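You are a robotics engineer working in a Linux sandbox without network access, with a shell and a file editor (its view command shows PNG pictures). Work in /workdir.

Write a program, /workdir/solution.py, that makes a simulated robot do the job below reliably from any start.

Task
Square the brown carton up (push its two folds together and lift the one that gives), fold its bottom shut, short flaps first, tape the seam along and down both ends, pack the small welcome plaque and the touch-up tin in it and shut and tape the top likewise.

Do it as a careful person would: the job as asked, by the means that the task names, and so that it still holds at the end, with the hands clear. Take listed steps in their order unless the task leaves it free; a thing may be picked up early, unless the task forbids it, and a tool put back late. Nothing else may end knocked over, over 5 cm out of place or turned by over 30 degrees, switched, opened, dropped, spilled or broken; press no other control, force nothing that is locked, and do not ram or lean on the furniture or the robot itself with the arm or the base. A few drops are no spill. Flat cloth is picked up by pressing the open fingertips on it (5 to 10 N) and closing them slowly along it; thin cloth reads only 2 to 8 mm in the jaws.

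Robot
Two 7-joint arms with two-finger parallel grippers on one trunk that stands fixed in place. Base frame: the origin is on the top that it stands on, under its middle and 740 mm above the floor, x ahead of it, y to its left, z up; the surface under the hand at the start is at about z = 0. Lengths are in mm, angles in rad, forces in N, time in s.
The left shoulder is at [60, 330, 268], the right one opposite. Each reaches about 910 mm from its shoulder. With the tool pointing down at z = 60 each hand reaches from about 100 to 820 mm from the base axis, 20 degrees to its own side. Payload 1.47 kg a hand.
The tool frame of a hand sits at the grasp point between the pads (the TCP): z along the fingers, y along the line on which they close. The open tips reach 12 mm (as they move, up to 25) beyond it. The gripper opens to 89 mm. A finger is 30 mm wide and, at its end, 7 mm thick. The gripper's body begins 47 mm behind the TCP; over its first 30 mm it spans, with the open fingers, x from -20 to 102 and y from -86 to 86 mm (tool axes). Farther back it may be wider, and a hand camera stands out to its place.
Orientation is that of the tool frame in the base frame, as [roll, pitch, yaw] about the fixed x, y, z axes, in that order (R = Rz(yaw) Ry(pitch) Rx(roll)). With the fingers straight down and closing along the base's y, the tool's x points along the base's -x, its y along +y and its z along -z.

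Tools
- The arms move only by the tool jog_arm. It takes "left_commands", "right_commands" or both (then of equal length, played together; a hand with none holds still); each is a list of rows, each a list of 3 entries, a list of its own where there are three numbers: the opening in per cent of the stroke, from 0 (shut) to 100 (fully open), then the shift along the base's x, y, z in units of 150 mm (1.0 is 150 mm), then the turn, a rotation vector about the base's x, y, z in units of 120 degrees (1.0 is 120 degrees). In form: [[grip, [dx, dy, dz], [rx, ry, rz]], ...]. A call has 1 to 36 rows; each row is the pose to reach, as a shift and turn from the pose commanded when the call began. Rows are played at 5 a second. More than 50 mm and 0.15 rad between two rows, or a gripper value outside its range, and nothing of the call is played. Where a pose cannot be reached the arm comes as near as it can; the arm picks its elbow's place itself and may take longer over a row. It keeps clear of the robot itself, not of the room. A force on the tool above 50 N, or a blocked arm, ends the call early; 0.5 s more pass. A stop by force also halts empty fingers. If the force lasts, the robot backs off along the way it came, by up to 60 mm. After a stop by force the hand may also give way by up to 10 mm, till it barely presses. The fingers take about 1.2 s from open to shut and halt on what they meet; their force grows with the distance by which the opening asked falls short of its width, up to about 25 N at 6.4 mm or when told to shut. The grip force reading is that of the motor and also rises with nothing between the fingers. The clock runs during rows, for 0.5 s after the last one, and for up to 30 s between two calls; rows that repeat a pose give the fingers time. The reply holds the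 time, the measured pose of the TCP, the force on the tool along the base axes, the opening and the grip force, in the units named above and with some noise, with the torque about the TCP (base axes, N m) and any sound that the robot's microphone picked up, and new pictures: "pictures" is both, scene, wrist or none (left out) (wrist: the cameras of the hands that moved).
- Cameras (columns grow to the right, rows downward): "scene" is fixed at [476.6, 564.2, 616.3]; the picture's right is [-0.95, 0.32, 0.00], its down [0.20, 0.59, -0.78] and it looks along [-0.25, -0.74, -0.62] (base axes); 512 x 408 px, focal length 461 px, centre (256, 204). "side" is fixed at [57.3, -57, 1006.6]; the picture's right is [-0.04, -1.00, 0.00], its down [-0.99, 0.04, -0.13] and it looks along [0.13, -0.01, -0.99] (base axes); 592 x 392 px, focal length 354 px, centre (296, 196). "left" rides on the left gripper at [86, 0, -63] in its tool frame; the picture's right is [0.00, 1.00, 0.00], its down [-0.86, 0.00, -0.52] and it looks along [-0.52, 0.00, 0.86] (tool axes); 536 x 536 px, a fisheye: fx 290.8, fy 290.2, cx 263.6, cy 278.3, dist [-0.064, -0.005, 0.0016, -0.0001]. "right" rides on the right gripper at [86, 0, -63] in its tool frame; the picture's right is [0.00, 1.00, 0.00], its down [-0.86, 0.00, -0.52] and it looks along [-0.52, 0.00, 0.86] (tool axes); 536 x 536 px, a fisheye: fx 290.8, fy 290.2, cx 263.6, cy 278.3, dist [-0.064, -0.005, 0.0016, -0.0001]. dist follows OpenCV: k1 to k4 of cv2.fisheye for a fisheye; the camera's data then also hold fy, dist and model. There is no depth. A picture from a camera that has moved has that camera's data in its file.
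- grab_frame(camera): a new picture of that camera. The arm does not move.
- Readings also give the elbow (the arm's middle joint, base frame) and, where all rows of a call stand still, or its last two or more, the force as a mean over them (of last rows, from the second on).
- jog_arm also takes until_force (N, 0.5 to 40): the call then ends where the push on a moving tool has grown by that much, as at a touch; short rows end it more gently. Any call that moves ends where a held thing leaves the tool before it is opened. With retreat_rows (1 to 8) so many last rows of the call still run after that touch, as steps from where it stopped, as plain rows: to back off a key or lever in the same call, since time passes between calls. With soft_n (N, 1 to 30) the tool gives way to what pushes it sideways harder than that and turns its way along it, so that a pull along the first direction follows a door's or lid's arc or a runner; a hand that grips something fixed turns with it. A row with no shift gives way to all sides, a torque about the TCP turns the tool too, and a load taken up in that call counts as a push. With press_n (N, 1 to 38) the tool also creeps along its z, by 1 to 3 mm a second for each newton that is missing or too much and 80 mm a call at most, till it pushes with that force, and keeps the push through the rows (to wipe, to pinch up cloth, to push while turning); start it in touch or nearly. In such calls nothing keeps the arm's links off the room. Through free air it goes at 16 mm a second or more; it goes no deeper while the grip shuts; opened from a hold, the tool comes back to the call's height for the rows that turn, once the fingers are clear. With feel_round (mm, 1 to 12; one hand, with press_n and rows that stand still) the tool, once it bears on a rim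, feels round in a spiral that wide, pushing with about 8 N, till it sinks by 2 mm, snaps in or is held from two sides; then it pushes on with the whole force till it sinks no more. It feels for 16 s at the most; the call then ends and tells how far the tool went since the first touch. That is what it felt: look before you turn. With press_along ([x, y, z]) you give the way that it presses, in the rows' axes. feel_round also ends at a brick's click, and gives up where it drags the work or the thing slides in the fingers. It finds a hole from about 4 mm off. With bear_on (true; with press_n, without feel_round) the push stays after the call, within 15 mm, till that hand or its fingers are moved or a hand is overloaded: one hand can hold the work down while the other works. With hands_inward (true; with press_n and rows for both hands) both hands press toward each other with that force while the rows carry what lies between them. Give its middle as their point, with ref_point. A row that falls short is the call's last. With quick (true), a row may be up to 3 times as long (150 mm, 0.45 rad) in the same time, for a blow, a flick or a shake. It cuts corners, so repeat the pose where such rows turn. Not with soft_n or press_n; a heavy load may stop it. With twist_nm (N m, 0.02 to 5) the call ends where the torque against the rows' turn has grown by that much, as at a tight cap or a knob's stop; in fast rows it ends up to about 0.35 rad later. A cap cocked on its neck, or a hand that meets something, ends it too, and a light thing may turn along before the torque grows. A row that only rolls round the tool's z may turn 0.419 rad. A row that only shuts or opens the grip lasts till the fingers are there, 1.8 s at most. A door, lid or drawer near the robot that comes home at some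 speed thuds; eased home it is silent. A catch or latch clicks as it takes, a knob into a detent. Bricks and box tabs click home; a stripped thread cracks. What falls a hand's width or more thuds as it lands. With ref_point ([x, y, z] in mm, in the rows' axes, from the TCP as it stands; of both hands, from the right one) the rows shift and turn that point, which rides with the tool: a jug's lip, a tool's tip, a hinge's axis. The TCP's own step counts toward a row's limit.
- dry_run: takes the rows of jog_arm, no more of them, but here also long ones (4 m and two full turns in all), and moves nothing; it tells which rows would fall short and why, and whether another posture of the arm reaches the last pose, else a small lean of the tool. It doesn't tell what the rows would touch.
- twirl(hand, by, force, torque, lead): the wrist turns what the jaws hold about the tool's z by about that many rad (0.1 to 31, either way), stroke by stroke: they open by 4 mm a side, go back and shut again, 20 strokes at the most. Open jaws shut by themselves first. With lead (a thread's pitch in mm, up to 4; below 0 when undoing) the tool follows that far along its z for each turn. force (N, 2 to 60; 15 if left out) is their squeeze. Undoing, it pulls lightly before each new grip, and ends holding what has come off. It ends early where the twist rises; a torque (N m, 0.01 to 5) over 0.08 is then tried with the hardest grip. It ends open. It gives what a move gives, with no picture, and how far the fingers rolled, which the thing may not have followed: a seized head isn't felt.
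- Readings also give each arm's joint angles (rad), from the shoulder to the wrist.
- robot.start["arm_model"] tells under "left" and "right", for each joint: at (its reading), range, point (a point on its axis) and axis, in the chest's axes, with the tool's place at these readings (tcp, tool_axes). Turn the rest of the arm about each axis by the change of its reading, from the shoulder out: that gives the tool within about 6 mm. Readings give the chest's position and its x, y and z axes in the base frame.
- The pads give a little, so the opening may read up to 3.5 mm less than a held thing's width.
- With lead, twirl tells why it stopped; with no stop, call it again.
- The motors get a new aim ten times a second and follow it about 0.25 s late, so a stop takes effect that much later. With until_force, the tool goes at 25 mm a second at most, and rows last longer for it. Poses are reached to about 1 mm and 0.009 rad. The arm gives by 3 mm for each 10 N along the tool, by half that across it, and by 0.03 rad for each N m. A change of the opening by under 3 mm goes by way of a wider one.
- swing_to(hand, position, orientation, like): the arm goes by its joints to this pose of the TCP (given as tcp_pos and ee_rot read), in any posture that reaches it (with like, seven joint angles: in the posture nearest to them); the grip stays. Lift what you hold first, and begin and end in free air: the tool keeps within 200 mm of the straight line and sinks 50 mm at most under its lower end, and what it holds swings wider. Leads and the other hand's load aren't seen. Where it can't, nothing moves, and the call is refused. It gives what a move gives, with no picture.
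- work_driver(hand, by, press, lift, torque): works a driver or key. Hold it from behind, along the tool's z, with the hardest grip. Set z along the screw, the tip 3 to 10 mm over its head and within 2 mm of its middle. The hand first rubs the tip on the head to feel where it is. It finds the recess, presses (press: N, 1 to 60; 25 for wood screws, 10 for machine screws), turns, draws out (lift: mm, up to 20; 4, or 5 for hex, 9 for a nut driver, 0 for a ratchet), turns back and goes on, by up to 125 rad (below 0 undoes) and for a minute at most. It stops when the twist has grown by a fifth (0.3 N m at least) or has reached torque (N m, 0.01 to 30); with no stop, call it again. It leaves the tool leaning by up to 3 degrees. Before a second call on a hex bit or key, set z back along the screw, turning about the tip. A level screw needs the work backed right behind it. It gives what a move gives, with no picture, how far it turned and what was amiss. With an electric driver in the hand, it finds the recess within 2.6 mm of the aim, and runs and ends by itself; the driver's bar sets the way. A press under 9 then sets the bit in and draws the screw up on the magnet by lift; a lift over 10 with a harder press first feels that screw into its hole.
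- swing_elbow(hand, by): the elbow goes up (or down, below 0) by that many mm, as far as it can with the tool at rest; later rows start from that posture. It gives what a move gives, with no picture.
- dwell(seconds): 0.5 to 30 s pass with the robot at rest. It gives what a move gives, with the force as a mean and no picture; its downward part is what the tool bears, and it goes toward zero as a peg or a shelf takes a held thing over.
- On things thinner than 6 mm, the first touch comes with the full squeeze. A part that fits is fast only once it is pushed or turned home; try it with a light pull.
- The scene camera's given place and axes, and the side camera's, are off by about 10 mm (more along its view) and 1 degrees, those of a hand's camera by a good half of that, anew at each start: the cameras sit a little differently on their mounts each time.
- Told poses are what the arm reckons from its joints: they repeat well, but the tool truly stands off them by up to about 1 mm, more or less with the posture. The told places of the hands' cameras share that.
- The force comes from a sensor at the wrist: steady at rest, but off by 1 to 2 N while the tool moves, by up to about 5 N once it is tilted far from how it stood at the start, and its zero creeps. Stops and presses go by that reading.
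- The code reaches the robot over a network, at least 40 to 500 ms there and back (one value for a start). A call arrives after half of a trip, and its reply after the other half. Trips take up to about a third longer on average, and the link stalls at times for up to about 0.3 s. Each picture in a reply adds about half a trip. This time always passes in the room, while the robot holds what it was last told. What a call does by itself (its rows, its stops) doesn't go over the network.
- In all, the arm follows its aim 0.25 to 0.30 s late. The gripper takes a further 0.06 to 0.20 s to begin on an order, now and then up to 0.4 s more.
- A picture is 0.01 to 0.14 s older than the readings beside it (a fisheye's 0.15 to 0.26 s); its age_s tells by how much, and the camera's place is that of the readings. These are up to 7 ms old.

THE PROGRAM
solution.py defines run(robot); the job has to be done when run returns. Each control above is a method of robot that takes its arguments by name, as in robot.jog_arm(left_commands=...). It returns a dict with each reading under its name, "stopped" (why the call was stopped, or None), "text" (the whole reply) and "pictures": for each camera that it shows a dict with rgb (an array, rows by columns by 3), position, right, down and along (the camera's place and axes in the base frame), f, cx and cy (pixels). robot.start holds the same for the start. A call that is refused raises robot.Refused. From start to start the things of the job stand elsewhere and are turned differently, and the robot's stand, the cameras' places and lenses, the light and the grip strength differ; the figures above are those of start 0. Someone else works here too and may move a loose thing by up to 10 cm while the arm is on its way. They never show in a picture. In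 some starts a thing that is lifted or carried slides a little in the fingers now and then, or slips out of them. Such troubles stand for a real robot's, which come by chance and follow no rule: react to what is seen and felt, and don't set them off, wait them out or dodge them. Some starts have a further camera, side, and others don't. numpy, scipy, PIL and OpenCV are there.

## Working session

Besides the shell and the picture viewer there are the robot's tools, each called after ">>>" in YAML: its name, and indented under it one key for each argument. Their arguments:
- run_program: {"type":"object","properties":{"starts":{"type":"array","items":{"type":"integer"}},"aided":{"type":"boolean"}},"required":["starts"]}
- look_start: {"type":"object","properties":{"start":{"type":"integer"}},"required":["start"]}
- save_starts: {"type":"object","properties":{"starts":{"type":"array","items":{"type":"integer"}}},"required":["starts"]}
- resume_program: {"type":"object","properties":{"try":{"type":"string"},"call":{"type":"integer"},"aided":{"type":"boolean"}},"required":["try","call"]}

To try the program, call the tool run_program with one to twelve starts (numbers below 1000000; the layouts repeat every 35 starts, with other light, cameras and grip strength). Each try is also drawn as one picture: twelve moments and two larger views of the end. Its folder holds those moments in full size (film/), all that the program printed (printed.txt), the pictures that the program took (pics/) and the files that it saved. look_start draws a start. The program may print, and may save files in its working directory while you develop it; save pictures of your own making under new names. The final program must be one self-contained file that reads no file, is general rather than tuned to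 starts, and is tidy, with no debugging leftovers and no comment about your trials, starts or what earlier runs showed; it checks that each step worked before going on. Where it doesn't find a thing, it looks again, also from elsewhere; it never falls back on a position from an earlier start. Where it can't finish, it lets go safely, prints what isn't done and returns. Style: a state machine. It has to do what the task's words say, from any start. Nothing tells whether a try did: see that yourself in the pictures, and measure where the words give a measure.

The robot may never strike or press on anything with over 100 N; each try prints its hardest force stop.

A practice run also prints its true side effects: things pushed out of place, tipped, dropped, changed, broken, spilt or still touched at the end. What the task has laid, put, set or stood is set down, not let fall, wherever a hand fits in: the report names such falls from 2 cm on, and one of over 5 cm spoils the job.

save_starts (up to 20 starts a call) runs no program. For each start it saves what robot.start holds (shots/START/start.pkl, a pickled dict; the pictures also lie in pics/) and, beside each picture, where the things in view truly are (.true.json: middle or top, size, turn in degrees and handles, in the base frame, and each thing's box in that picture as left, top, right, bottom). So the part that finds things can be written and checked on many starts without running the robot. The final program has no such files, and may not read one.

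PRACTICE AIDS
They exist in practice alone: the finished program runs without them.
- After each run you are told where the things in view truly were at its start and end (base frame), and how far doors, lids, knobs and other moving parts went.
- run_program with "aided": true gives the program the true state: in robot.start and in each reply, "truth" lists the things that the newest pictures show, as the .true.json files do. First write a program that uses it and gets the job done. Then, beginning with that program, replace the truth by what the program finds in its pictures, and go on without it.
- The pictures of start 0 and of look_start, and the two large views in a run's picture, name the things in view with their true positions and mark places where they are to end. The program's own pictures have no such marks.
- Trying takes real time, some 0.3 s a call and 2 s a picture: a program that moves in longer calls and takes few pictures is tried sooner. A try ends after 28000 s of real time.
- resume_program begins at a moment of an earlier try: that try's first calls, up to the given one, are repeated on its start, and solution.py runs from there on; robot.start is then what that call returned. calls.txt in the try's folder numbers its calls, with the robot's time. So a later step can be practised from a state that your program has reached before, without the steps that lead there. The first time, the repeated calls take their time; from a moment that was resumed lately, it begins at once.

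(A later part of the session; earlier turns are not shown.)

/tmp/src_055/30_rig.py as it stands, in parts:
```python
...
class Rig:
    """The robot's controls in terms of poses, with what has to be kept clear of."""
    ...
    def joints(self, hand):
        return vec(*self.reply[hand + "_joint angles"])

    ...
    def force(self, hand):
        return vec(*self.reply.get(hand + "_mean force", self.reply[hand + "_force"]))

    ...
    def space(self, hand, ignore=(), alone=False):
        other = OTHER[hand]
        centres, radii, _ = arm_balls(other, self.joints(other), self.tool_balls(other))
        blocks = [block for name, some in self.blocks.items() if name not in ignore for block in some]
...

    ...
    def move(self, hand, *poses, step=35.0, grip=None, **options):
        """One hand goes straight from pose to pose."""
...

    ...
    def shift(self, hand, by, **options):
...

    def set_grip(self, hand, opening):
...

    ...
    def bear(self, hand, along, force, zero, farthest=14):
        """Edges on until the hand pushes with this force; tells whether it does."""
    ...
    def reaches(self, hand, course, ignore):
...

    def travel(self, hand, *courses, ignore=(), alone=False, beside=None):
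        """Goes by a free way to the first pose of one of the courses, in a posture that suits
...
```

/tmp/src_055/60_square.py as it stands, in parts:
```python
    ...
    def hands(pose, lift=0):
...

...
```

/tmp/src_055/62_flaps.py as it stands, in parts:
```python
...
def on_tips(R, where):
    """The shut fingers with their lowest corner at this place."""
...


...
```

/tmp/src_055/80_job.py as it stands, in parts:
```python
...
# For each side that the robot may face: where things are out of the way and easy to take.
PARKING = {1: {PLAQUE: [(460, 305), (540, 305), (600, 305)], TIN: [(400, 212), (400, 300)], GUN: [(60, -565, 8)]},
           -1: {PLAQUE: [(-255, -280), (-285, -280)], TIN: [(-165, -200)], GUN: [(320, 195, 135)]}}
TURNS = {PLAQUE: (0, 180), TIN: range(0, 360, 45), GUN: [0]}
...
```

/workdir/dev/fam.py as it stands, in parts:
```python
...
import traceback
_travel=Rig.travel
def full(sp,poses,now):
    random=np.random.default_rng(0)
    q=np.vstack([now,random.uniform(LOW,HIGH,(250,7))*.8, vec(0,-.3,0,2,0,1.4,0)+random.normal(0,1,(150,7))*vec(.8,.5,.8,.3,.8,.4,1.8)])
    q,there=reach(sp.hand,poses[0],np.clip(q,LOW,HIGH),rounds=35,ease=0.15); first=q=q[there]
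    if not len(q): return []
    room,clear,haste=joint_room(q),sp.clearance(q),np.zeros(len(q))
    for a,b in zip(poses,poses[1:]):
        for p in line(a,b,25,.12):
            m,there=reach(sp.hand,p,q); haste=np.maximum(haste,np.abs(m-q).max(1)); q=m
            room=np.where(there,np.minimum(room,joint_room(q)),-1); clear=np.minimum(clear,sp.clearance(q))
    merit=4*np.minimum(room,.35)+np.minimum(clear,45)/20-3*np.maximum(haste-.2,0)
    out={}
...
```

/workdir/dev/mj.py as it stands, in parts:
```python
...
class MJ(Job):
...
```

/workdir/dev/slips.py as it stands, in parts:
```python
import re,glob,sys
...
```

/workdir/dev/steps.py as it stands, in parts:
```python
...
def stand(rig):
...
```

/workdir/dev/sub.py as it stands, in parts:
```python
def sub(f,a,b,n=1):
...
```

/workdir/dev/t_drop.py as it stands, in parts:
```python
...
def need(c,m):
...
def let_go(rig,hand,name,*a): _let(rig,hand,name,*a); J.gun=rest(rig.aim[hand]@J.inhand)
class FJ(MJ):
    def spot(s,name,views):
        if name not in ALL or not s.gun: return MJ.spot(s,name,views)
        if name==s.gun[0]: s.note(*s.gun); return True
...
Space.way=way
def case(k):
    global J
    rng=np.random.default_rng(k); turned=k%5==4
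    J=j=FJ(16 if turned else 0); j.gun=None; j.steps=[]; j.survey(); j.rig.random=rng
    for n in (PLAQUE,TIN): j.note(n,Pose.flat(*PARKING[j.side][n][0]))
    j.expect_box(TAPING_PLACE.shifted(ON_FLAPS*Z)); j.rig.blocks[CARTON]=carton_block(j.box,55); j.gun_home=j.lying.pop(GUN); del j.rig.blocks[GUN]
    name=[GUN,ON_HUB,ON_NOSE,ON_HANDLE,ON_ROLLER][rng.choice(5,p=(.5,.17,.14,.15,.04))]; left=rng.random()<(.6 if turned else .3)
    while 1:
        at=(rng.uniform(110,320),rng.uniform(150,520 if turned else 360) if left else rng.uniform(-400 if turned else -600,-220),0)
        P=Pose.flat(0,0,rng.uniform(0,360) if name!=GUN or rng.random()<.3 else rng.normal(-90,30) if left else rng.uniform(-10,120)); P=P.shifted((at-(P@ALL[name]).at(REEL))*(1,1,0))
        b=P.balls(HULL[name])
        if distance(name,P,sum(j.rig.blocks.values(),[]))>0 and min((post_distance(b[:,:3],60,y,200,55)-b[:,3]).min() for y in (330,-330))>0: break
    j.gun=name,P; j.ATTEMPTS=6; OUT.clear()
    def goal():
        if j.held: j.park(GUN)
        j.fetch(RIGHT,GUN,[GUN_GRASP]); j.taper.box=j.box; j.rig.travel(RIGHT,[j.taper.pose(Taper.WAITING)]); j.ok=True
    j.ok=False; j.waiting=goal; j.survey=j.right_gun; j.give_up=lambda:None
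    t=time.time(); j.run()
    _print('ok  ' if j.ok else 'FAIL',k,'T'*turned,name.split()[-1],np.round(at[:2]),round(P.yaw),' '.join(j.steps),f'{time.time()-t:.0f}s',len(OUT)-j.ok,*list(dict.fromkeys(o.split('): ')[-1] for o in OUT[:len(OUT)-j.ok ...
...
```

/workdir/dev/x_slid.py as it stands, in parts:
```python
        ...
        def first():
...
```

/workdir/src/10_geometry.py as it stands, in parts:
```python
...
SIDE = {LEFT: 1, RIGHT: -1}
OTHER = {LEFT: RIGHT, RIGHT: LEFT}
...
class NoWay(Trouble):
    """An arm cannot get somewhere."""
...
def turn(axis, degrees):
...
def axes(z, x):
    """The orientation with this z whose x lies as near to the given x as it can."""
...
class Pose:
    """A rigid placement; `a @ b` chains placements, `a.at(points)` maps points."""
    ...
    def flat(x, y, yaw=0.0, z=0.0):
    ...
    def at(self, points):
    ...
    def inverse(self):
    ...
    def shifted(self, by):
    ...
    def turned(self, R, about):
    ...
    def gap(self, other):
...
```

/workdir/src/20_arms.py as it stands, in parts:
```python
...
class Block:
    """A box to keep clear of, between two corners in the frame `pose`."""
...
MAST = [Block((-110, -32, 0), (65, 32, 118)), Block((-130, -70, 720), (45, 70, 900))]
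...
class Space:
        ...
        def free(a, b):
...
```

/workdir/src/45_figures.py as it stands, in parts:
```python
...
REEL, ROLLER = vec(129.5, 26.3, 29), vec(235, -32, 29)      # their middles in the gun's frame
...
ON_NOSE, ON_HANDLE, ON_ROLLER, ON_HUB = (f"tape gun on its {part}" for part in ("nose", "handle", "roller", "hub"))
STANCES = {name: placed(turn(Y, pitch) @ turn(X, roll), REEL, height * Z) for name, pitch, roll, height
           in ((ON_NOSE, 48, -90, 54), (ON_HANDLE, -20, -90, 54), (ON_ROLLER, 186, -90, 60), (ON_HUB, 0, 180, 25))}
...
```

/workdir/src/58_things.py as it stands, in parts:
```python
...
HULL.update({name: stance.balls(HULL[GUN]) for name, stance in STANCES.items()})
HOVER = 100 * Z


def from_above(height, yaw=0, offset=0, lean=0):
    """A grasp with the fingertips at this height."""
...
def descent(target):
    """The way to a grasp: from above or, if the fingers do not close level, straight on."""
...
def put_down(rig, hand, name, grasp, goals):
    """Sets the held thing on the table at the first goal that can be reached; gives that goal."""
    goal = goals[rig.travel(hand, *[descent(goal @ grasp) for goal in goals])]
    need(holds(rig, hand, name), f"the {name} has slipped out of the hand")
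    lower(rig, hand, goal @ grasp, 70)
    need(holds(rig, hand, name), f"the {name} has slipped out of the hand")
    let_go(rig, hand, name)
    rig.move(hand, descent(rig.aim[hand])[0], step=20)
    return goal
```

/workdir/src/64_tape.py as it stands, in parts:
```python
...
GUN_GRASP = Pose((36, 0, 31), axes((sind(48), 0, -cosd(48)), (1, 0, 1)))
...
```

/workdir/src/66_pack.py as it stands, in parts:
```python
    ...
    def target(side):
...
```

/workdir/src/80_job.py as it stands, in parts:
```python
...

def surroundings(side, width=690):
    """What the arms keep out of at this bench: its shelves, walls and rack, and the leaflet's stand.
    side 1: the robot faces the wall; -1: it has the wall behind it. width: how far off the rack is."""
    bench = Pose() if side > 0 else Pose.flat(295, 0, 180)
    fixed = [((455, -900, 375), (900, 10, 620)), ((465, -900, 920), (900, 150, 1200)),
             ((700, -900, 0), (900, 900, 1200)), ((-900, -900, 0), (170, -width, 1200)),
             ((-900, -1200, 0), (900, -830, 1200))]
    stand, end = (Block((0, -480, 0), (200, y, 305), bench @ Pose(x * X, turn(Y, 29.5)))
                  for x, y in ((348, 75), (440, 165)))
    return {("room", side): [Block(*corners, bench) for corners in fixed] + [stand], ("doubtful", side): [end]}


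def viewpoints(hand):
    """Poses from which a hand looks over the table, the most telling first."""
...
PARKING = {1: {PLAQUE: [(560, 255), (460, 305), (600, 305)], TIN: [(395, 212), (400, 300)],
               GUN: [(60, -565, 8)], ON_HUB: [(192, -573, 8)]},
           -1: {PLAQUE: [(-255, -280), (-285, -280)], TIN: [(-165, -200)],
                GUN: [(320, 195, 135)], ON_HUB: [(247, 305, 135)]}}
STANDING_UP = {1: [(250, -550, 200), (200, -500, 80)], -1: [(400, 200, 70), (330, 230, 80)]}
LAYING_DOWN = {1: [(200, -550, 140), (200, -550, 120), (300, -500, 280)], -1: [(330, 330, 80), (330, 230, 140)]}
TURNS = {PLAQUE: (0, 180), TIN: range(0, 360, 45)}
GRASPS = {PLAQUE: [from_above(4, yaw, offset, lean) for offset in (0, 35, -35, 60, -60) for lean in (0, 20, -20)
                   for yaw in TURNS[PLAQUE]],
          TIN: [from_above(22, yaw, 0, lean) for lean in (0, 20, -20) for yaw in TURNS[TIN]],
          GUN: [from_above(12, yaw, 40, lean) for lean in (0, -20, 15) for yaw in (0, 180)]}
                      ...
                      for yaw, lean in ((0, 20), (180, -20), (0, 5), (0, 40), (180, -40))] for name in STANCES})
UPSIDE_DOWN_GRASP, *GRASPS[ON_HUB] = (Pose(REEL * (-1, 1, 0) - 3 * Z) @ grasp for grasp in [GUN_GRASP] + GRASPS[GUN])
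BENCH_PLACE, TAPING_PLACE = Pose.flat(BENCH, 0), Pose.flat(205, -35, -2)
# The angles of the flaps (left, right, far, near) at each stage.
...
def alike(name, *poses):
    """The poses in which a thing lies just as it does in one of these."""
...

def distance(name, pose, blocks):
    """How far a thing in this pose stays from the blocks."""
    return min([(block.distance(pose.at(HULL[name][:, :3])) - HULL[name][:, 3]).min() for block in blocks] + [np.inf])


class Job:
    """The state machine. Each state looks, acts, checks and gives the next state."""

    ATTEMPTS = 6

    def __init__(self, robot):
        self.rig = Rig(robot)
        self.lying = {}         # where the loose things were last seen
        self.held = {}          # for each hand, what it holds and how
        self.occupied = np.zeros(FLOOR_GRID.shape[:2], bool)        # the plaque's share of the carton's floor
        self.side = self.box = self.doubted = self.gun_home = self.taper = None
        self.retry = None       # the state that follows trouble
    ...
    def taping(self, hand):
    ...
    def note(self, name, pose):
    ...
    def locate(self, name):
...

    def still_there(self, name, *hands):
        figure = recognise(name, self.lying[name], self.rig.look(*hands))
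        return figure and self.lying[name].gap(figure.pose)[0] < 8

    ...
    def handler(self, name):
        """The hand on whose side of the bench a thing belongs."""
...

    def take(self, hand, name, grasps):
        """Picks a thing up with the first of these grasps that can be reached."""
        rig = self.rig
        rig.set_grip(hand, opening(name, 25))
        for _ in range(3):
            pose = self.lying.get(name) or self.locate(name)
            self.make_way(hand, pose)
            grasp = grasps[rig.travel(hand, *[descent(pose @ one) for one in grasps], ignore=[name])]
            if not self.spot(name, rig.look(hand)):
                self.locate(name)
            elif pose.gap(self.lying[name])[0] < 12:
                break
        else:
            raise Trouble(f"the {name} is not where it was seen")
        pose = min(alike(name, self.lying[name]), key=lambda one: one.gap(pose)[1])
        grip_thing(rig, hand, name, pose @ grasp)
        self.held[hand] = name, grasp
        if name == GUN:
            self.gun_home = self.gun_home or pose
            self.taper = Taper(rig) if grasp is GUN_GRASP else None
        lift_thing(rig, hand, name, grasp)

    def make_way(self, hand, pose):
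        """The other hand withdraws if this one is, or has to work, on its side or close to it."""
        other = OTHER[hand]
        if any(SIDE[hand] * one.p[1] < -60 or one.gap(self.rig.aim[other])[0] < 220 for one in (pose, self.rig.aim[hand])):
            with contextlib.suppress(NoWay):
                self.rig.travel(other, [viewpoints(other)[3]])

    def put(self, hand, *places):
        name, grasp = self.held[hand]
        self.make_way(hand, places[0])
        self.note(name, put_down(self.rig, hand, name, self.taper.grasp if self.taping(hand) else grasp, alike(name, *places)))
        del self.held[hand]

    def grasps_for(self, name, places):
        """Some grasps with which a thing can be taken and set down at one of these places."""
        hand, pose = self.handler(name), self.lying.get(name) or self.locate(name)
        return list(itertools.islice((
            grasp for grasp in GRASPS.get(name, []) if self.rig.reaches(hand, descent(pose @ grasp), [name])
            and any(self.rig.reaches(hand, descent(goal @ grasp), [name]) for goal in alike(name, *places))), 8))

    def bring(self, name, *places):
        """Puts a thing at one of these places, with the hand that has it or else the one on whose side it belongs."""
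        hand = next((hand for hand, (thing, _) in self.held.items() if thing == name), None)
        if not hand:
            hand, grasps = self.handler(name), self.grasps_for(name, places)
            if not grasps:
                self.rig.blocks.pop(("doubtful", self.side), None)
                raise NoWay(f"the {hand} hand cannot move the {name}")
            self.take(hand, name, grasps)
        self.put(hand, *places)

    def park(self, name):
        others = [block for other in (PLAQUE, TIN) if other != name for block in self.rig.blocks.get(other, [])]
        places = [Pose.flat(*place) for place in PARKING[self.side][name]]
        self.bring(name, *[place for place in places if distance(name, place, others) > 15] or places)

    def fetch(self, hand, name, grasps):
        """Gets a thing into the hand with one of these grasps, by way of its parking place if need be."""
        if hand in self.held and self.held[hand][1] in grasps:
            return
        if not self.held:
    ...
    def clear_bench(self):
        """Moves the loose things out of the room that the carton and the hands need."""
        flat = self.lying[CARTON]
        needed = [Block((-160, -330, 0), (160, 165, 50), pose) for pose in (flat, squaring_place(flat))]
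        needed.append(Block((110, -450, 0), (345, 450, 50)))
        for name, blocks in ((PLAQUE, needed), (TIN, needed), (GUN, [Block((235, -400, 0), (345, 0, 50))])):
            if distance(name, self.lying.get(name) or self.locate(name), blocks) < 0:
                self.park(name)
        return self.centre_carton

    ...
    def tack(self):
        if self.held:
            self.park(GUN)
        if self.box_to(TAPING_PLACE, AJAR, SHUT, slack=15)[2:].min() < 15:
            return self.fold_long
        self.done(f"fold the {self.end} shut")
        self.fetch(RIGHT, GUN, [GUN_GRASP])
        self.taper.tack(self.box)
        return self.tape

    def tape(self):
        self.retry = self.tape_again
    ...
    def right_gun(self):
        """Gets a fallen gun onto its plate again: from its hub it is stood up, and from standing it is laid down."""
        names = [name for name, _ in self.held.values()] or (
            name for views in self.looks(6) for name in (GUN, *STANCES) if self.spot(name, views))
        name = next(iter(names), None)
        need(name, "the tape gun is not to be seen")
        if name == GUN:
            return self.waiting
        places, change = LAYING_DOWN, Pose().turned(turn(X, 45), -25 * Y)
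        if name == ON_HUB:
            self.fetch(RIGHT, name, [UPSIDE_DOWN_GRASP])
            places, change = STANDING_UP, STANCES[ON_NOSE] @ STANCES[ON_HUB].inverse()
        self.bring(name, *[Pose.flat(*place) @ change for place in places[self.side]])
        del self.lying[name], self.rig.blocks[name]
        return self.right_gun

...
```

```bash
cd /workdir && python3 dev/slips.py '0[4-7]?' 2>&1 | tail -40; cat dev/x_slid.py; cat dev/dbg.py | head -60
```

```text
8 29 jog_a L w 52 grasp no 1 after 10 s [526,255,126] [525,255,71] []
8 45 jog_a L w 51 grasp no 2 after 8 s [410,275,144] [409,275,89] []
26 25 jog_a L w 52 grasp no 1 after 2 s [326,331,30] [326,331,128] []
3 26 swing L w 52 grasp no 1 after 5 s [314,176,130] [385,230,321] ['heard: thud ']
3 39 jog_a L w 52 grasp no 2 after 2 s [339,167,30] [339,167,116] []
3 195 jog_a R w 22 grasp no 5 after 2 s [128,-538,31] [128,-538,131] []
33 276 jog_a L w 52 grasp no 4 after 2 s [561,255,26] [563,255,107] []
8 306 jog_a L w 51 grasp no 5 after 3 s [410,275,44] [410,275,144] []
1050 40 jog_a L w 51 grasp no 2 after 3 s [120,67,48] [120,67,148] []
1062 322 jog_a L w 51 grasp no 5 after 2 s [400,212,45] [401,212,144] []
1069 294 jog_a L w 52 grasp no 4 after 2 s [463,305,26] [462,306,126] []
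1070 25 jog_a L w 52 grasp no 1 after 3 s [249,190,30] [249,191,130] []
1071 195 jog_a R w 22 grasp no 3 after 2 s [138,-529,38] [139,-529,132] []
1071 244 swing R w 22 grasp no 5 after 22 s [90,-531,302] [219,-399,474] []
1071 421 jog_a L w 51 grasp no 9 after 2 s [398,211,44] [397,211,144] []
1076 224 jog_a R w 22 grasp no 3 after 112 s [204,-235,377] [203,-300,333] ['heard: snap ']
1082 294 swing L w 52 grasp no 4 after 5 s [459,305,126] [352,289,288] ['heard: thud, thud ']
1076 64 jog_a R w 22 grasp no 1 after 3 s [334,-513,34] [334,-514,134] []
1076 63 swing R w 22 grasp no 1 after 5 s [343,-487,138] [430,-571,192] ['heard: thud ']
Traceback (most recent call last):
  File "/workdir/dev/slips.py", line 4, in <module>
    for l in open(d+'/log.txt'):
             ~~~~^^^^^^^^^^^^^^
FileNotFoundError: [Errno 2] No such file or directory: 'runs/065_start1085/log.txt'
def run(robot):
    import traceback
    try:
        job=Job(Spy(robot)); rig=job.rig; job.side=1; rig.blocks=surroundings(1,730); job.expect_box(Pose.flat(205,-37,-2,LID)); job.end='top'
        rig.blocks[CARTON]=carton_block(job.box,60); rig.grip={LEFT:0,RIGHT:0}
        job.gun_home=Pose.flat(91,-627,12); job.lying[GUN]=Pose.flat(60,-565,8); job.held[RIGHT]=GUN,GUN_GRASP; rig.load[RIGHT]=GUN_GRASP.inverse().balls(HULL[GUN])
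        t=job.taper=Taper(rig); t.bias=Pose(); t.box=job.box; job.to_do=['tape the top']
        def first():
            job.retry=job.tape_again; t.set_down((124,LID-LEG,0,99,6.5))
        job.survey=first; job.run()
    except Exception: print(traceback.format_exc()[-900:]); log(traceback.format_exc())

# ---- development only
import time as _time, pickle, warnings; warnings.simplefilter('ignore')
np.set_printoptions(precision=2,suppress=True,linewidth=200)
_LOG=open('log.txt','w')
def log(*a):
    print(*a,file=_LOG,flush=True)
def thing(r,name):
    for t in r.get('truth',[]):
        if t['name']==name: return t
def ang(r):
    o={}
    for t in r.get('truth',[]):
        if 'now' in t: o[''.join(w[0] for w in t['name'].split()[2:]).replace('bf','B').replace('tf','T')]=t['now']
    w=[o.pop(k) if k!='bw' else 180-o.pop(k) for k in ('lw','rw','bw') if k in o]
    try:
        K,_=true_K(r); e=Rotation.from_matrix(K.R).as_euler('YXZ'.lower(),degrees=True); ks=f" K{[round(v) for v in K.p]} p{e[0]:.0f} r{e[1]:.0f} y{e[2]:.0f}"
    except Exception: ks=''
    return (f'W={w[0]:.0f} ' if w else '')+' '.join(f'{k}={v:.0f}' for k,v in sorted(o.items(),key=lambda kv:kv[0][1:]+kv[0]) if abs(v)>2.5)+ks
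class Spy:
    def __init__(s,robot): s._r=robot; s.start=robot.start; s.Refused=robot.Refused; s.n=0; s.last=robot.start
    def __getattr__(s,name):
        def f(**kw):
            s.n+=1
            try: r=getattr(s._r,name)(**kw)
            except s.Refused as e:
                log(s.n,name,'REFUSED',e,'##',kw.get('hand'),kw.get('like')); s.n-=1; raise
            s.last=r
            if 'clock' not in r or 'left_tcp_pos' not in r: log(s.n,name,kw.get('camera',''),'' if name=='grab_frame' else r['text'][:200]); return r
            hs=[h for h in HANDS if h+'_commands' in kw or kw.get('hand')==h or norm(vec(*r[h+'_force']))>7] or HANDS
            ex=[l for l in r['text'].split('\n') if not l.startswith(('left_','right_','chest','clock','stops so','truth')) and 'joints allow' not in l and 'picture' not in l]
            ex=' !! '+' | '.join(ex).replace('out of reach, approached as far as the arm can','OOR').replace(' (1 is at the shoulder)','').replace('the force on the tool changed by as much as was asked; the commanded pose now lies on the row\'s line, as far along as the tool got','touch') if ex else ''
            log(s.n,name[:5],r['clock'],*[f"{h[0].upper()}{[round(v) for v in r[h+'_tcp_pos']]} F{[round(v,1) for v in r.get(h+'_mean force',r[h+'_force'])]} w{r[h+'_gripper_width']:.0f}".replace(', ',',') for h in hs],ang(r).replace(', ',','),ex,'##',*[r[h+'_joint angles'] for h in hs],*[r[h+'_wrist_torque'] for h in hs])
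            return r
        return f
def flat_carton(rig):
    c=thing(rig.reply,'brown carton')
    if c: return Pose.flat(*c['centre'][:2],c['yaw']+90)
    c=thing(rig.reply,'brown carton inside'); return Pose.flat(*c['top'][:2],c['yaw']+90)@Pose((45,0,0))
def dump(rig):
    for t in rig.reply.get('truth',[]):
        if 'carton' in t['name'] and 'leaflet' not in t['name']: log('   ##',{k:v for k,v in t.items() if k not in('box','moves','shut_open')})
def true_K(r):
    """carton frame (x bottom->top, y to left wall, z front->back) at the middle of the tube, and wall angle"""
    th=90
    for n,f in (('left wall',lambda a:a),('right wall',lambda a:a),('back wall',lambda a:180-a)):
        t=thing(r,'brown carton '+n)
        if t: th=f(t['now'])
    e=vec(0,-cosd(th),sind(th)); n=vec(0,sind(th),cosd(th))
    W={'front':(-85*e-2*Z,-Y,50.5),'back':(85*e+2*Z,Y,50.5),'left':(120*Y+2*n,-e,46.5),'right':(-120*Y-2*n,e,46.5)}
    P=[];D=[]
    for k,(c,ax,h) in W.items():
        t=thing(r,'brown carton'+('' if k=='front' else f' {k} wall'))
        if t:
            P.append((c,t['centre']))
            if 'axis' in t: D.append((-X,t['axis']))
        for end,s in (('top',1),('bottom',-1)):
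            t=thing(r,f'brown carton {k} {end} flap')
            if t: P.append((c+s*h*X,t['pivot'])); D.append((s*ax,t['axis']))
    a,b=np.array([p[0] for p in P]),np.array([p[1] for p in P])
```

```bash
cd /workdir && mkdir -p backup/src_072 && cp src/*.py backup/src_072/ && cp /tmp/20_old.py backup/src_072/20_arms.py 2>/dev/null; cat dev/sub.py; grep -n "def on_tips" -A8 src/*.py; grep -n "def from_end" -A6 src/*.py; grep -n "SHUT_TIPS =" src/*.py; cat src/66_pack.py; cat dev/mj2.py; grep -n "def carton_block" -A4 src/*.py; grep -n "^LID\|^BENCH\|^ON_FLAPS" src/*.py
```

```text
def sub(f,a,b,n=1):
    import glob
    f=glob.glob(f'/workdir/src/{f}*')[0] if f[0].isdigit() else f
    s=open(f).read(); assert a in s,(f,a); open(f,'w').write(s.replace(a,b) if n==0 else s.replace(a,b,n))
src/62_flaps.py:17:def on_tips(R, where):
src/62_flaps.py-18-    """The shut fingers with their lowest corner at this place."""
src/62_flaps.py-19-    return placed(R, SHUT_TIPS[(SHUT_TIPS @ R[2]).argmin()], where)
src/62_flaps.py-20-
src/62_flaps.py-21-
src/62_flaps.py-22-def flap_axes(outward, angle):
src/62_flaps.py-23-    """Along a flap folded by this angle, and its outer normal."""
src/62_flaps.py-24-    return Z * cosd(angle) - outward * sind(angle), outward * cosd(angle) + Z * sind(angle)
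src/62_flaps.py-25-
src/62_flaps.py:12:def from_end(hand, lean, camera=1):
src/62_flaps.py-13-    """Fingers down and leaning in from the hand's own end; camera 1: outward, -1: inward."""
src/62_flaps.py-14-    return axes((0, -SIDE[hand] * sind(lean), -cosd(lean)), camera * SIDE[hand] * Y)
src/62_flaps.py-15-
src/62_flaps.py-16-
src/62_flaps.py-17-def on_tips(R, where):
src/62_flaps.py-18-    """The shut fingers with their lowest corner at this place."""
src/62_flaps.py:5:SHUT_TIPS = np.array([(x, y, 24.2) for x in (-15, 15) for y in (-6, 6)])
# ---------------------------------------------------------------- packing

FLOOR = -44.5                   # height of the carton's floor over its middle
FLOOR_GRID = np.stack(np.meshgrid(range(-76, 77, CELL), range(-112, 113, CELL), [FLOOR + 15]), -1)[:, :, 0]
FOOTPRINT = {PLAQUE: 9000, TIN: 2000}


def floor_cover(rig, hand, box):
    """Looks into the open carton; tells for each place of the floor's grid whether something lies on it."""
    poses = [box @ Pose((FLOOR + 235) * Z, axes(-Z, side * Y)) for side in (1, -1)]
    rig.travel(hand, *[[pose] for pose in sorted(poses, key=lambda pose: pose.gap(rig.aim[hand])[1])])
    view, = rig.look(hand)
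    brown = view.tint(BROWN, view.pixels(box.at(FLOOR_GRID)))
    np.save(f"floor_{rig.robot.n:03d}.npy", brown)  # DEV
    return ndimage.gaussian_filter(brown, 1.5) < np.percentile(brown, 70) - 0.45


def set_inside(rig, hand, name, box, grasp, x):
    """Sets the held thing on the floor of the open carton; tells whether it got there."""
    def target(side):
        return box @ Pose((x, -8 * side, FLOOR + grasp.p[2]), axes(-Z, side * Y))

    side = (1, -1)[rig.travel(hand, *[[target(side).shifted(215 * Z), target(side)] for side in (1, -1)],
                              ignore=[CARTON])]
    need(holds(rig, hand, name), f"the {name} has slipped out of the hand")
    inside = lower(rig, hand, target(side), 205) < 15
    need(holds(rig, hand, name), f"the {name} has slipped out of the hand")
    if inside:
        let_go(rig, hand, name, 9)
    rig.move(hand, target(side).shifted(215 * Z), step=20)
    return inside


def push_plaque_aside(rig, hand, box):
    """Slides the plaque to the wall at the carton's -x, which frees the middle of the floor."""
    def finger(side, x, lean, height):
        return box @ placed(turn(Y, lean) @ axes(-Z, side * Y), (0, 0, 24.2), (x, -8 * side, FLOOR + height))

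    def course(side):
        return [finger(side, 47, -16, 215), finger(side, 47, -16, 7), finger(side, -17, 5, 7),
                finger(side, -10, 5, 12), finger(side, -8, 5, 215)]

    rig.set_grip(hand, 0)
    poses = course((1, -1)[rig.travel(hand, course(1), course(-1), ignore=[CARTON])])
    down = rig.move(hand, poses[1], until_force=5)
    rig.move(hand, *(poses[2:4] if down else poses[:1]), step=6)
    rig.move(hand, poses[4], step=20)
    need(down, "the finger does not get down beside the plaque")


_push=push_plaque_aside
def push_plaque_aside(rig,*a): rig.pushed=True; _push(rig,*a)
class _V:
    def __init__(s,rig): s.rig=rig
    def pixels(s,p): return p
    def tint(s,c,p):
        x,y=FLOOR_GRID[...,0],FLOOR_GRID[...,1]; pushed=getattr(s.rig,'pushed',0)
        return -1.0*(((abs(x+55*pushed)<26)&(abs(y)<95))|((STATE=='pack_tin')&(np.hypot(x-5,y)<27)))
Rig.picture=lambda s,c:_V(s)
np.save=lambda *a:None
_need=need
INJ=int(os.environ.get('INJ',0))
if INJ:
    def settle(s):
        s.felt=np.zeros(3); s.rig.ns=getattr(s.rig,'ns',0)+1
        if s.rig.ns in (INJ,INJ*2+(10 if INJ<3 else 8)): s.rig.job.ATTEMPTS=3; raise Trouble('injected at %s'%(s.spot,))
    Taper.settle=settle
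    _i=MJ.__init__
    def init(s,*a): _i(s,*a); s.rig.job=s
    MJ.__init__=init
src/62_flaps.py:8:def carton_block(box, top=137):
src/62_flaps.py-9-    return [Block((-89, -124, -140), (89, 124, top), box)]
src/62_flaps.py-10-
src/62_flaps.py-11-
src/62_flaps.py-12-def from_end(hand, lean, camera=1):
src/61_turn.py:5:BENCH = 245                     # how far ahead both hands can roll freely
src/61_turn.py:6:ON_FLAPS = 137                  # height of the carton's middle while it stands on open flaps
src/62_flaps.py:4:LID = 52.5                      # height of the shut flaps over the middle
src/80_job.py:38:BENCH_PLACE, TAPING_PLACE = Pose.flat(BENCH, 0), Pose.flat(205, -35, -2)
```

```bash
cd /workdir && cat > /tmp/ed.py <<'EOF'
exec(open('dev/sub.py').read())
sub('58','''HOVER = 100 * Z
''','''# The top of each thing, over its centre of mass.
TOP = {PLAQUE: 19 * Z, TIN: 46 * Z, GUN: REEL + 24 * Z, **{name: 2 * stance.at(REEL) for name, stance in STANCES.items()}}
HOVER = 100 * Z
''')
sub('58','''    goal = goals[rig.travel(hand, *[descent(goal @ grasp) for goal in goals])]
''','''    targets = [goal @ grasp for goal in goals]
    goal = goals[rig.travel(hand, *[[target.shifted(HOVER), *descent(target)[::-1]] for target in targets])]
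''')
sub('58','''    return goal

''','''    return goal


def drag_thing(rig, hand, name, pose, by):
    """Slides a thing under the shut fingertips."""
    top = pose.at(TOP[name])
    courses = [[on_tips(from_above(0, yaw, 0, lean).R, top + way) for way in (HOVER, 0, by, by + HOVER)]
               for lean in (0, 25) for yaw in range(0, 360, 45)]
    rig.set_grip(hand, 0)
    touch = courses[rig.travel(hand, *courses, ignore=[name])][1]
    zero = rig.force(hand)
    rig.move(hand, touch.shifted(-8 * Z), until_force=4)
    if rig.bear(hand, -Z, 12, zero):
        rig.shift(hand, by, step=5, until_force=20)
    rig.shift(hand, HOVER, step=20)

''')
sub('80','''def surroundings(side, width=690):
    """What the arms keep out of at this bench: its shelves, walls and rack, and the leaflet's stand.
    side 1: the robot faces the wall; -1: it has the wall behind it. width: how far off the rack is."""
    bench = Pose() if side > 0 else Pose.flat(295, 0, 180)
''','''# The bench's frame where the robot faces the wall (side 1) and where it has the wall behind it (-1).
BENCH_FRAME = {1: Pose(), -1: Pose.flat(295, 0, 180)}
FEET = [Block((0, 270 * side, 0), (120, 390 * side, 200)) for side in SIDE.values()] + MAST


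def on_bench(side, point):
    x, y, _ = BENCH_FRAME[side].inverse().at(point)
    return x > 0 and y < 335


def surroundings(side, width=690):
    """What the arms keep out of at this bench: its shelves and walls, the rack that stands `width`
    to the side, and the leaflet's stand."""
    bench = BENCH_FRAME[side]
''')
sub('80','''STANDING_UP = {1: [(250, -550, 200), (200, -500, 80)], -1: [(400, 200, 70), (330, 230, 80)]}
LAYING_DOWN = {1: [(200, -550, 140), (200, -550, 120), (300, -500, 280)], -1: [(330, 330, 80), (330, 230, 140)]}
''','')
sub('80','''UPSIDE_DOWN_GRASP, *GRASPS[ON_HUB] = (Pose(REEL * (-1, 1, 0) - 3 * Z) @ grasp for grasp in [GUN_GRASP] + GRASPS[GUN])
''','''GRASPS[ON_HUB] = [Pose(REEL * (-1, 1, 0) - 3 * Z) @ grasp for grasp in [GUN_GRASP] + GRASPS[GUN]]
''')
s=open('src/80_job.py').read()
a=s.index('    def make_way('); b=s.index('    def park(')
s=s[:a]+'''    def make_way(self, hand, pose):
        """The other hand withdraws if this one is, or has to work, on its side or close to it."""
        other, work = OTHER[hand], (pose, self.rig.aim[hand])
        if any(SIDE[hand] * one.p[1] < -60 or one.gap(self.rig.aim[other])[0] < 220 for one in work):
            aside, behind = viewpoints(other)[3], Pose((-20, 550 * SIDE[other], 330), axes(-Z, -X))
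            with contextlib.suppress(NoWay):
                self.rig.travel(other, [behind if any(SIDE[hand] * one.p[1] < -260 for one in work) else aside])

    def put(self, hand, *places):
        name, grasp = self.held[hand]
        self.make_way(hand, places[0])
        self.note(name, put_down(self.rig, hand, name, self.taper.grasp if self.taping(hand) else grasp, alike(name, *places)))
        del self.held[hand]

    def fitting(self, hand, name, grasps, places):
        """Those of the grasps that the hand reaches with the thing at one of the places."""
        return (grasp for grasp in grasps
                if any(self.rig.reaches(hand, descent(place @ grasp), [name]) for place in alike(name, *places)))

    def carry(self, name, places):
        """Takes a thing, unless a hand has it, and puts it at one of these places; tells whether there was a way."""
        for hand in self.hands(name) if places else ():
            with contextlib.suppress(NoWay):
                if not self.held:
                    grasps = self.fitting(hand, name, self.fitting(hand, name, GRASPS[name], [self.where(name)]), places)
                    self.take(hand, name, list(itertools.islice(grasps, 8)))
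                if hand in self.held:
                    self.put(hand, *places)
                    return True
        return False

    def room(self, name, pose):
        return distance(name, pose, FEET + [block for other, some in self.rig.blocks.items() if other != name for block in some])

    def clear_places(self, name, change=Pose()):
        """Where the thing has room on the bench, changed like this; those most like its last pose first."""
        last = self.lying[name]
        spots = [Pose.flat(x, y, last.yaw + yaw) for x in (210, 280, 350) for y in range(-560, 561, 80)
                 for yaw in range(0, 360, 45) if on_bench(self.side, (x, y, 0))]
        places = sorted((spot @ Pose(TOP[name] * (-1, -1, 0)) for spot in spots), key=lambda one: np.dot(one.gap(last), (1, 100)))
        return [place @ change for place in places if self.room(name, place @ change) > 30]

    def stopovers(self, name, places):
        """Some clear places from which a hand can bring the thing to one of these."""
        useful = {hand: list(self.fitting(hand, name, GRASPS[name][:8], places)) for hand in self.hands(name)}
        return list(itertools.islice((
            stop for stop in self.parking(name) + self.clear_places(name)
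            if any(any(self.fitting(hand, name, grasps, [stop])) for hand, grasps in useful.items())), 16))

    def drag(self, name):
        """Drags a thing that no grasp reaches to where it has more room."""
        pose = self.where(name)
        ways = [way for way in (turn(Z, yaw) @ X * 80 for yaw in range(0, 360, 30))
                if on_bench(self.side, pose.at(TOP[name]) + way)]
        need(ways and not self.held, f"the {name} cannot be moved")
        way = max(ways, key=lambda way: sum(self.room(name, pose.shifted(way / k)) for k in (1, 2, 3, 4)))
        for hand in self.hands(name):
            with contextlib.suppress(NoWay):
                self.make_way(hand, pose)
                drag_thing(self.rig, hand, name, pose, way)
                del self.lying[name], self.rig.blocks[name]
                return

    def bring(self, name, *places):
        """Gets a thing to one of these places: in one go, by way of another place, or after dragging it free."""
        for _ in range(4):
            if self.carry(name, places):
                return
            if not self.held and distance(name, self.where(name), self.rig.blocks.get(("doubtful", self.side), [])) < 120:
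                del self.rig.blocks["doubtful", self.side]
            elif not self.carry(name, self.stopovers(name, places)):
                self.drag(name)
        raise NoWay(f"the {name} cannot be brought to its place")

    def parking(self, name):
        return [Pose.flat(*place) for place in PARKING[self.side].get(name, [])]

'''+s[b:]
open('src/80_job.py','w').write(s)
sub('80','''        places = [Pose.flat(*place) for place in PARKING[self.side][name]]
''','''        places = self.parking(name)
''')
sub('80','''               GUN: [(60, -565, 8)], ON_HUB: [(192, -573, 8)]},
           -1: {PLAQUE: [(-255, -280), (-285, -280)], TIN: [(-165, -200)],
                GUN: [(320, 195, 135)], ON_HUB: [(247, 305, 135)]}}''','''               GUN: [(60, -565, 8)]},
           -1: {PLAQUE: [(-255, -280), (-285, -280)], TIN: [(-165, -200)], GUN: [(320, 195, 135)]}}''')
sub('80','''    def take(self, hand, name, grasps):
        """Picks a thing up with the first of these grasps that can be reached."""
        rig = self.rig
''','''    def hands(self, name):
        return self.handler(name), OTHER[self.handler(name)]

    def take(self, hand, name, grasps):
        """Picks a thing up with the first of these grasps that can be reached."""
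        rig = self.rig
        if not grasps:
            raise NoWay(f"the {hand} hand has no grasp for the {name}")
''')
sub('80','''    def still_there(''','''    def where(self, name):
        return self.lying.get(name) or self.locate(name)

    def still_there(''')
sub('80','''pose = self.lying.get(name) or self.locate(name)''','''pose = self.where(name)''',0)
sub('80','''distance(name, self.lying.get(name) or self.locate(name), blocks)''','''distance(name, self.where(name), blocks)''',0)
sub('80','''        places, change = LAYING_DOWN, Pose().turned(turn(X, 45), -25 * Y)
        if name == ON_HUB:
            self.fetch(RIGHT, name, [UPSIDE_DOWN_GRASP])
            places, change = STANDING_UP, STANCES[ON_NOSE] @ STANCES[ON_HUB].inverse()
        self.bring(name, *[Pose.flat(*place) @ change for place in places[self.side]])
''','''        if name == ON_HUB:
            places = self.clear_places(name, STANCES[ON_NOSE] @ STANCES[ON_HUB].inverse())
        else:
            places = [place @ tipped(-45) for place in self.clear_places(name, tipped(90).shifted(70 * Y))]
        self.bring(name, *places[:40])
''')
sub('80','''def distance(name''','''def tipped(angle):
    """Tips a standing gun toward its plate."""
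    return Pose().turned(turn(X, angle), -25 * Y)


def distance(name''')
sub('80','''            self.park(GUN)
            return self.inspect_tape
        try:
            self.bring(GUN, self.gun_home)
        except NoWay:
            self.park(GUN)
            self.bring(GUN, self.gun_home)
        self.gun_home = None
''','''            self.park(GUN)
        else:
            self.bring(GUN, self.gun_home)
            self.gun_home = None
''')
sub('80','ATTEMPTS = 6','ATTEMPTS = 8')
EOF
python3 /tmp/ed.py && cat dev/off.py | head -20 && python3 - <<'EOF'
exec(open('/workdir/dev/sub.py').read())
sub('/workdir/dev/t_drop.py',"class FJ(MJ):","""_drag=drag_thing
def drag_thing(rig,hand,name,pose,by): _drag(rig,hand,name,pose,by); J.gun=J.gun[0],J.gun[1].shifted(by); J.steps.append(hand[0]+':drag')
class FJ(MJ):""")
sub('/workdir/dev/t_drop.py',"j.ATTEMPTS=6","j.ATTEMPTS=5")
EOF
export OMP_NUM_THREADS=1; (timeout 560 python3 dev/t_drop.py "range(0,60,2)" > /tmp/d0.txt 2>&1 &) ; timeout 560 python3 dev/t_drop.py "range(1,60,2)" > /tmp/d1.txt 2>&1; sleep 3; cut -c1-220 /tmp/d0.txt /tmp/d1.txt
```

```text
import glob,time,sys
for f in sorted(glob.glob('/workdir/src/[1-8]*.py')): exec(open(f).read())
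exec(open('/workdir/dev/room.py').read())
np.set_printoptions(precision=2,suppress=True,linewidth=200)
HOME=vec(0.5,-0.5,0,2.2,0,1.4,-1)
def check(tag,hand,poses,extra=JAW_BALLS,other=None,side=1,now=HOME):
    sp=Space(hand,extra,other,sum(room(side).values(),[])); sp.report=None
    t=time.time(); S=sp.postures(poses,now); print(tag,hand,len(S),sp.report and [tuple(float(x) for x in r) for r in sp.report],S[0][1] if S else '',round(time.time()-t,1)); return S
FAIL 0  hub [302. 277.] -97 r:hub r:hub r:hub r:hub r:hub r:hub r:hub r:hub r:hub r:hub r:hub r:hub r:hub r:hub r:hub r:hub r:hub r:hub r:hub r:hub 189s 5 the tape gun on its hub cannot be brought to its place
ok   2  gun [149. 162.] -123 r:drag l:gun r:gun r:gun 9s 0
ok   4 T handle [315. 180.] -141 l:handle r:gun 3s 0
ok   6  hub [ 188. -458.] -5 r:drag r:hub r:nose r:gun r:gun 13s 0
ok   8  gun [ 177. -300.] 41 r:drag r:drag r:gun r:gun 6s 0
ok   10  handle [199. 351.] -63 l:drag l:handle r:gun r:gun 10s 0
ok   12  gun [ 150. -532.] 20 r:gun 1s 0
ok   14 T handle [258. 468.] -129 l:handle r:gun 3s 0
ok   16  hub [ 130. -468.] -136 r:hub r:nose r:gun r:gun 8s 0
ok   18  gun [ 275. -597.] 7 r:gun 1s 0
ok   20  gun [ 244. -497.] 0 r:gun 0s 0
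ok   22  gun [289. 326.] -160 l:gun r:gun r:gun 8s 0
ok   24 T gun [231. 337.] -97 l:gun r:gun 2s 0
ok   26  gun [152. 204.] -138 l:gun r:gun r:gun 28s 0
ok   28  handle [ 271. -588.] 18 r:handle r:gun 5s 0
ok   30  gun [ 211. -308.] 87 r:gun 1s 0
ok   32  gun [ 189. -477.] 116 r:gun 3s 0
ok   34 T gun [ 301. -278.] 13 r:gun r:gun r:gun r:gun r:gun 10s 1 the tape gun cannot be brought to its place
ok   36  gun [ 222. -267.] 51 r:gun r:gun 3s 0
ok   38  gun [261. 283.] -64 r:drag r:gun r:gun 8s 0
ok   40  nose [ 308. -577.] -111 r:nose r:gun r:gun 4s 0
ok   42  nose [ 203. -514.] -160 r:nose r:gun 5s 0
ok   44 T gun [195. 509.] -51 l:gun r:gun 2s 0
ok   46  handle [217. 307.] -43 l:drag l:handle r:gun r:gun 10s 0
ok   48  gun [ 218. -336.] 102 r:gun 1s 0
ok   50  nose [ 246. -575.] -160 r:nose r:gun 7s 0
ok   1  hub [ 140. -240.] 112 r:drag r:hub r:nose r:gun r:gun 11s 0
ok   3  gun [211. 184.] 10 l:drag l:gun r:gun r:gun 53s 0
ok   5  nose [ 218. -491.] 19 r:nose r:gun 8s 0
ok   7  hub [ 273. -514.] 108 r:hub r:nose r:gun 8s 0
ok   9 T handle [237. 438.] -102 l:handle l:gun r:gun 4s 0
ok   11  gun [ 236. -589.] -26 r:gun r:gun 1s 0
ok   13  handle [ 280. -501.] 28 r:handle r:gun 9s 0
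ok   15  nose [ 182. -583.] -154 r:nose r:gun 7s 0
ok   17  handle [191. 240.] -140 r:handle r:gun 6s 0
ok   19 T gun [ 168. -389.] 83 r:gun 0s 0
ok   21  nose [ 259. -566.] -133 r:nose r:gun 5s 0
ok   23  nose [ 137. -557.] -125 r:nose r:gun 3s 0
ok   25  gun [318. 315.] 81 r:drag r:gun r:gun 5s 0
ok   27  nose [ 135. -477.] -25 r:nose r:gun r:gun 4s 0
ok   29 T gun [219. 248.] 7 l:gun l:gun r:gun 7s 0
ok   31  handle [251. 249.] -116 r:handle r:gun r:gun 88s 0
ok   33  gun [ 161. -581.] 123 r:gun r:gun 2s 0
ok   35  gun [ 281. -538.] 37 r:gun r:gun 1s 0
ok   37  nose [ 149. -559.] -55 r:nose r:gun r:gun 4s 0
ok   39 T hub [307. 396.] -85 l:hub l:nose l:gun r:gun 7s 0
ok   41  handle [ 183. -406.] -143 r:handle r:handle r:gun 53s 0
FAIL 43  hub [310. 326.] -167 r:hub r:hub r:hub r:hub r:hub r:hub r:hub r:hub r:hub r:hub r:hub r:hub r:hub r:hub r:hub r:hub r:hub r:hub r:hub r:hub 218s 5 the tape gun on its hub cannot be brought to its place
ok   45  hub [ 196. -345.] -134 r:hub r:nose r:gun r:gun 8s 0
ok   47  nose [ 208. -561.] -12 r:nose r:gun r:gun 4s 0
ok   49 T gun [192. 381.] -87 l:gun r:gun 2s 0
ok   51  handle [ 276. -542.] -90 r:handle r:gun r:gun 3s 0
ok   53  gun [ 171. -485.] 72 r:gun r:gun 1s 0
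ok   55  handle [ 156. -513.] 177 r:handle r:gun r:gun 4s 0
ok   57  nose [ 287. -471.] 142 r:drag r:nose r:gun 8s 0
```

```bash
cd /workdir && export OMP_NUM_THREADS=1; mkdir -p /tmp/ways; rm -f /tmp/ways/*; cat >> dev/t_drop.py <<'EOF'
EOF
python3 - <<'EOF'
exec(open('/workdir/dev/sub.py').read())
sub('/workdir/dev/t_drop.py',"def case(k):","""_travel=Rig.travel
def travel(s,hand,*c,**k):
    t=time.time()
    try: return _travel(s,hand,*c,**k)
    except NoWay:
        if '-n' in ARGS:
            import traceback; sp=s.space(hand,k.get('ignore',())); sp.report=None; _post(sp,c[0],s.joints(hand),50)
            _print('   NoWay',hand,[f.name for f in traceback.extract_stack()[-4:-1]],len(c),c[0][-1].p.round(),c[0][-1].R[:,2],sp.report and [tuple(map(float,r)) for r in sp.report],f'{time.time()-t:.0f}s'); J.nw=getattr(J,'nw',0)+1
            if J.nw>3: raise SystemError
        raise
Rig.travel=travel
def case(k):""")
EOF
(timeout 280 python3 dev/t_drop.py "[0,31,34]" -n -k > /tmp/d0.txt 2>&1 &) ; timeout 280 python3 dev/t_drop.py "[43,41,3,26]" -n -k > /tmp/d1.txt 2>&1; sleep 5; cut -c1-330 /tmp/d0.txt /tmp/d1.txt
```

```text
   NoWay right ['carry', 'put', 'put_down'] 40 [179. 346. 107.] [0.96 0.11 0.25] [(0.54, -96.0, 0.06), (0.55, -96.0, 0.06)] 3s
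   NoWay right ['carry', 'put', 'put_down'] 40 [179. 346. 107.] [0.96 0.11 0.25] [(0.62, -96.0, 0.07), (0.61, -96.0, 0.07)] 3s
   NoWay right ['carry', 'put', 'put_down'] 40 [179. 346. 107.] [0.96 0.11 0.25] [(0.63, -96.0, 0.07), (0.61, -96.0, 0.07)] 3s
   NoWay right ['carry', 'put', 'put_down'] 40 [179. 346. 107.] [0.96 0.11 0.25] [(0.63, -96.0, 0.07), (0.61, -96.0, 0.07)] 3s
31 right 6 [ 1.28  0.97 -0.76  1.13  1.35  1.63  2.54] [ 0.76 -0.89 -0.18  2.32  0.17  1.47  2.21] [346. 275. 156.] [ 260. -150.  400.] [[114.0, 223.0], [331.0, 207.0]] [ 23. 116.] [[226.0, 196.0], [73.0, 240.0]]
31 right 6 [ 1.28  0.97 -0.76  1.13  1.35  1.63  2.54] [ 0.76 -0.88 -0.17  2.32  0.17  1.47  2.2 ] [346. 275. 156.] [ 260. -150.  400.] [[114.0, 223.0], [332.0, 207.0]] [ 23. 116.] [[226.0, 196.0], [74.0, 240.0]]
   NoWay right ['goal', 'fetch', 'take'] 1 [ 216. -325.   31.] [ 0.72  0.17 -0.67] None 0s
   NoWay left ['bring', 'carry', 'take'] 2 [ 220. -324.   34.] [ 0.  0. -1.] [(1.0, -31.0, 0.05), (1.08, -35.0, 0.06)] 0s
   NoWay right ['carry', 'put', 'put_down'] 1 [288. 227. 137.] [ 0.18 -0.18 -0.97] [(1.19, -7.0, 0.05), (1.18, -7.0, 0.05)] 0s
   NoWay right ['carry', 'put', 'put_down'] 1 [288. 227. 137.] [ 0.18 -0.18 -0.97] [(1.19, -7.0, 0.05), (1.18, -7.0, 0.05)] 0s
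   NoWay right ['carry', 'put', 'put_down'] 40 [339. 424. 107.] [ 0.43 -0.87  0.25] None 4s
   NoWay right ['carry', 'put', 'put_down'] 40 [339. 424. 107.] [ 0.43 -0.87  0.25] None 3s
   NoWay right ['carry', 'put', 'put_down'] 40 [339. 424. 107.] [ 0.43 -0.87  0.25] None 4s
   NoWay right ['carry', 'put', 'put_down'] 40 [339. 424. 107.] [ 0.43 -0.87  0.25] None 3s
41 right 17 [ 1.46 -1.37 -0.98  2.6  -0.64  2.31 -2.63] [ 1.36 -1.48 -1.37  2.09 -0.61  2.46 -1.16] [ 194. -397.  205.] [ 227. -485.  192.] [[89.0, 25.0], [100.0, 56.0]] [50.  2.] [[131.0, 208.0], [92.0, 163.0]]
41 right 17 [ 1.46 -1.37 -0.98  2.6  -0.64  2.31 -2.63] [ 1.37 -1.52 -1.36  2.09 -0.61  2.48 -1.12] [ 194. -397.  205.] [ 227. -485.  192.] [[89.0, 25.0], [100.0, 56.0]] [50.  2.] [[131.0, 208.0], [81.0, 163.0]]
   NoWay right ['goal', 'fetch', 'take'] 1 [123. 142.  31.] [ 0.73  0.13 -0.67] [(0.45, -27.0, 0.06), (0.45, -30.0, 0.07)] 0s
   NoWay right ['drag', 'drag_thing', 'drag_thing'] 16 [146. 178. 177.] [ 0.  0. -1.] [(1.11, -22.0, 0.07), (1.11, -22.0, 0.07)] 4s
3 right 6 [ 0.25 -0.86  0.08  2.3   0.43  1.58  1.91] [ 0.46  0.51  1.38  2.13 -0.87  1.12 -1.01] [ 260. -150.  400.] [ 41. 142. 137.] [[335.0, 188.0], [112.0, 217.0]] [102.   3.] [[78.0, 240.0], [362.0, 248.0]]
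3 right 6 [ 0.25 -0.86  0.08  2.3   0.43  1.58  1.91] [ 0.44  0.56  1.41  2.13 -0.92  1.16 -0.98] [ 260. -150.  400.] [ 41. 142. 137.] [[335.0, 188.0], [112.0, 218.0]] [102.   5.] [[78.0, 240.0], [354.0, 248.0]]
   NoWay right ['goal', 'fetch', 'take'] 1 [204. 286.  31.] [-0.55 -0.5  -0.67] None 0s
   NoWay right ['bring', 'carry', 'take'] 4 [201. 284.  34.] [ 0.  0. -1.] [(0.58, -42.0, 0.06), (0.59, -42.0, 0.06)] 0s
   NoWay right ['bring', 'carry', 'take'] 4 [201. 284.  34.] [ 0.  0. -1.] [(0.58, -42.0, 0.06), (0.59, -42.0, 0.06)] 0s
26 right 6 [-1.92 -0.85 -0.    2.42 -0.    1.57  1.22] [ 0.99  0.96  0.53  1.08 -0.44  0.86 -0.04] [ -20. -550.  330.] [258. 403. 138.] [[305.0, 150.0], [113.0, 208.0]] [68.  5.] [[151.0, 255.0], [241.0, 243.0]]
26 right 6 [-1.92 -0.85 -0.    2.42 -0.    1.57  1.22] [ 0.98  0.96  0.55  1.08 -0.46  0.87 -0.04] [ -20. -550.  330.] [258. 403. 138.] [[305.0, 150.0], [113.0, 208.0]] [68.  5.] [[151.0, 255.0], [241.0, 243.0]]
```

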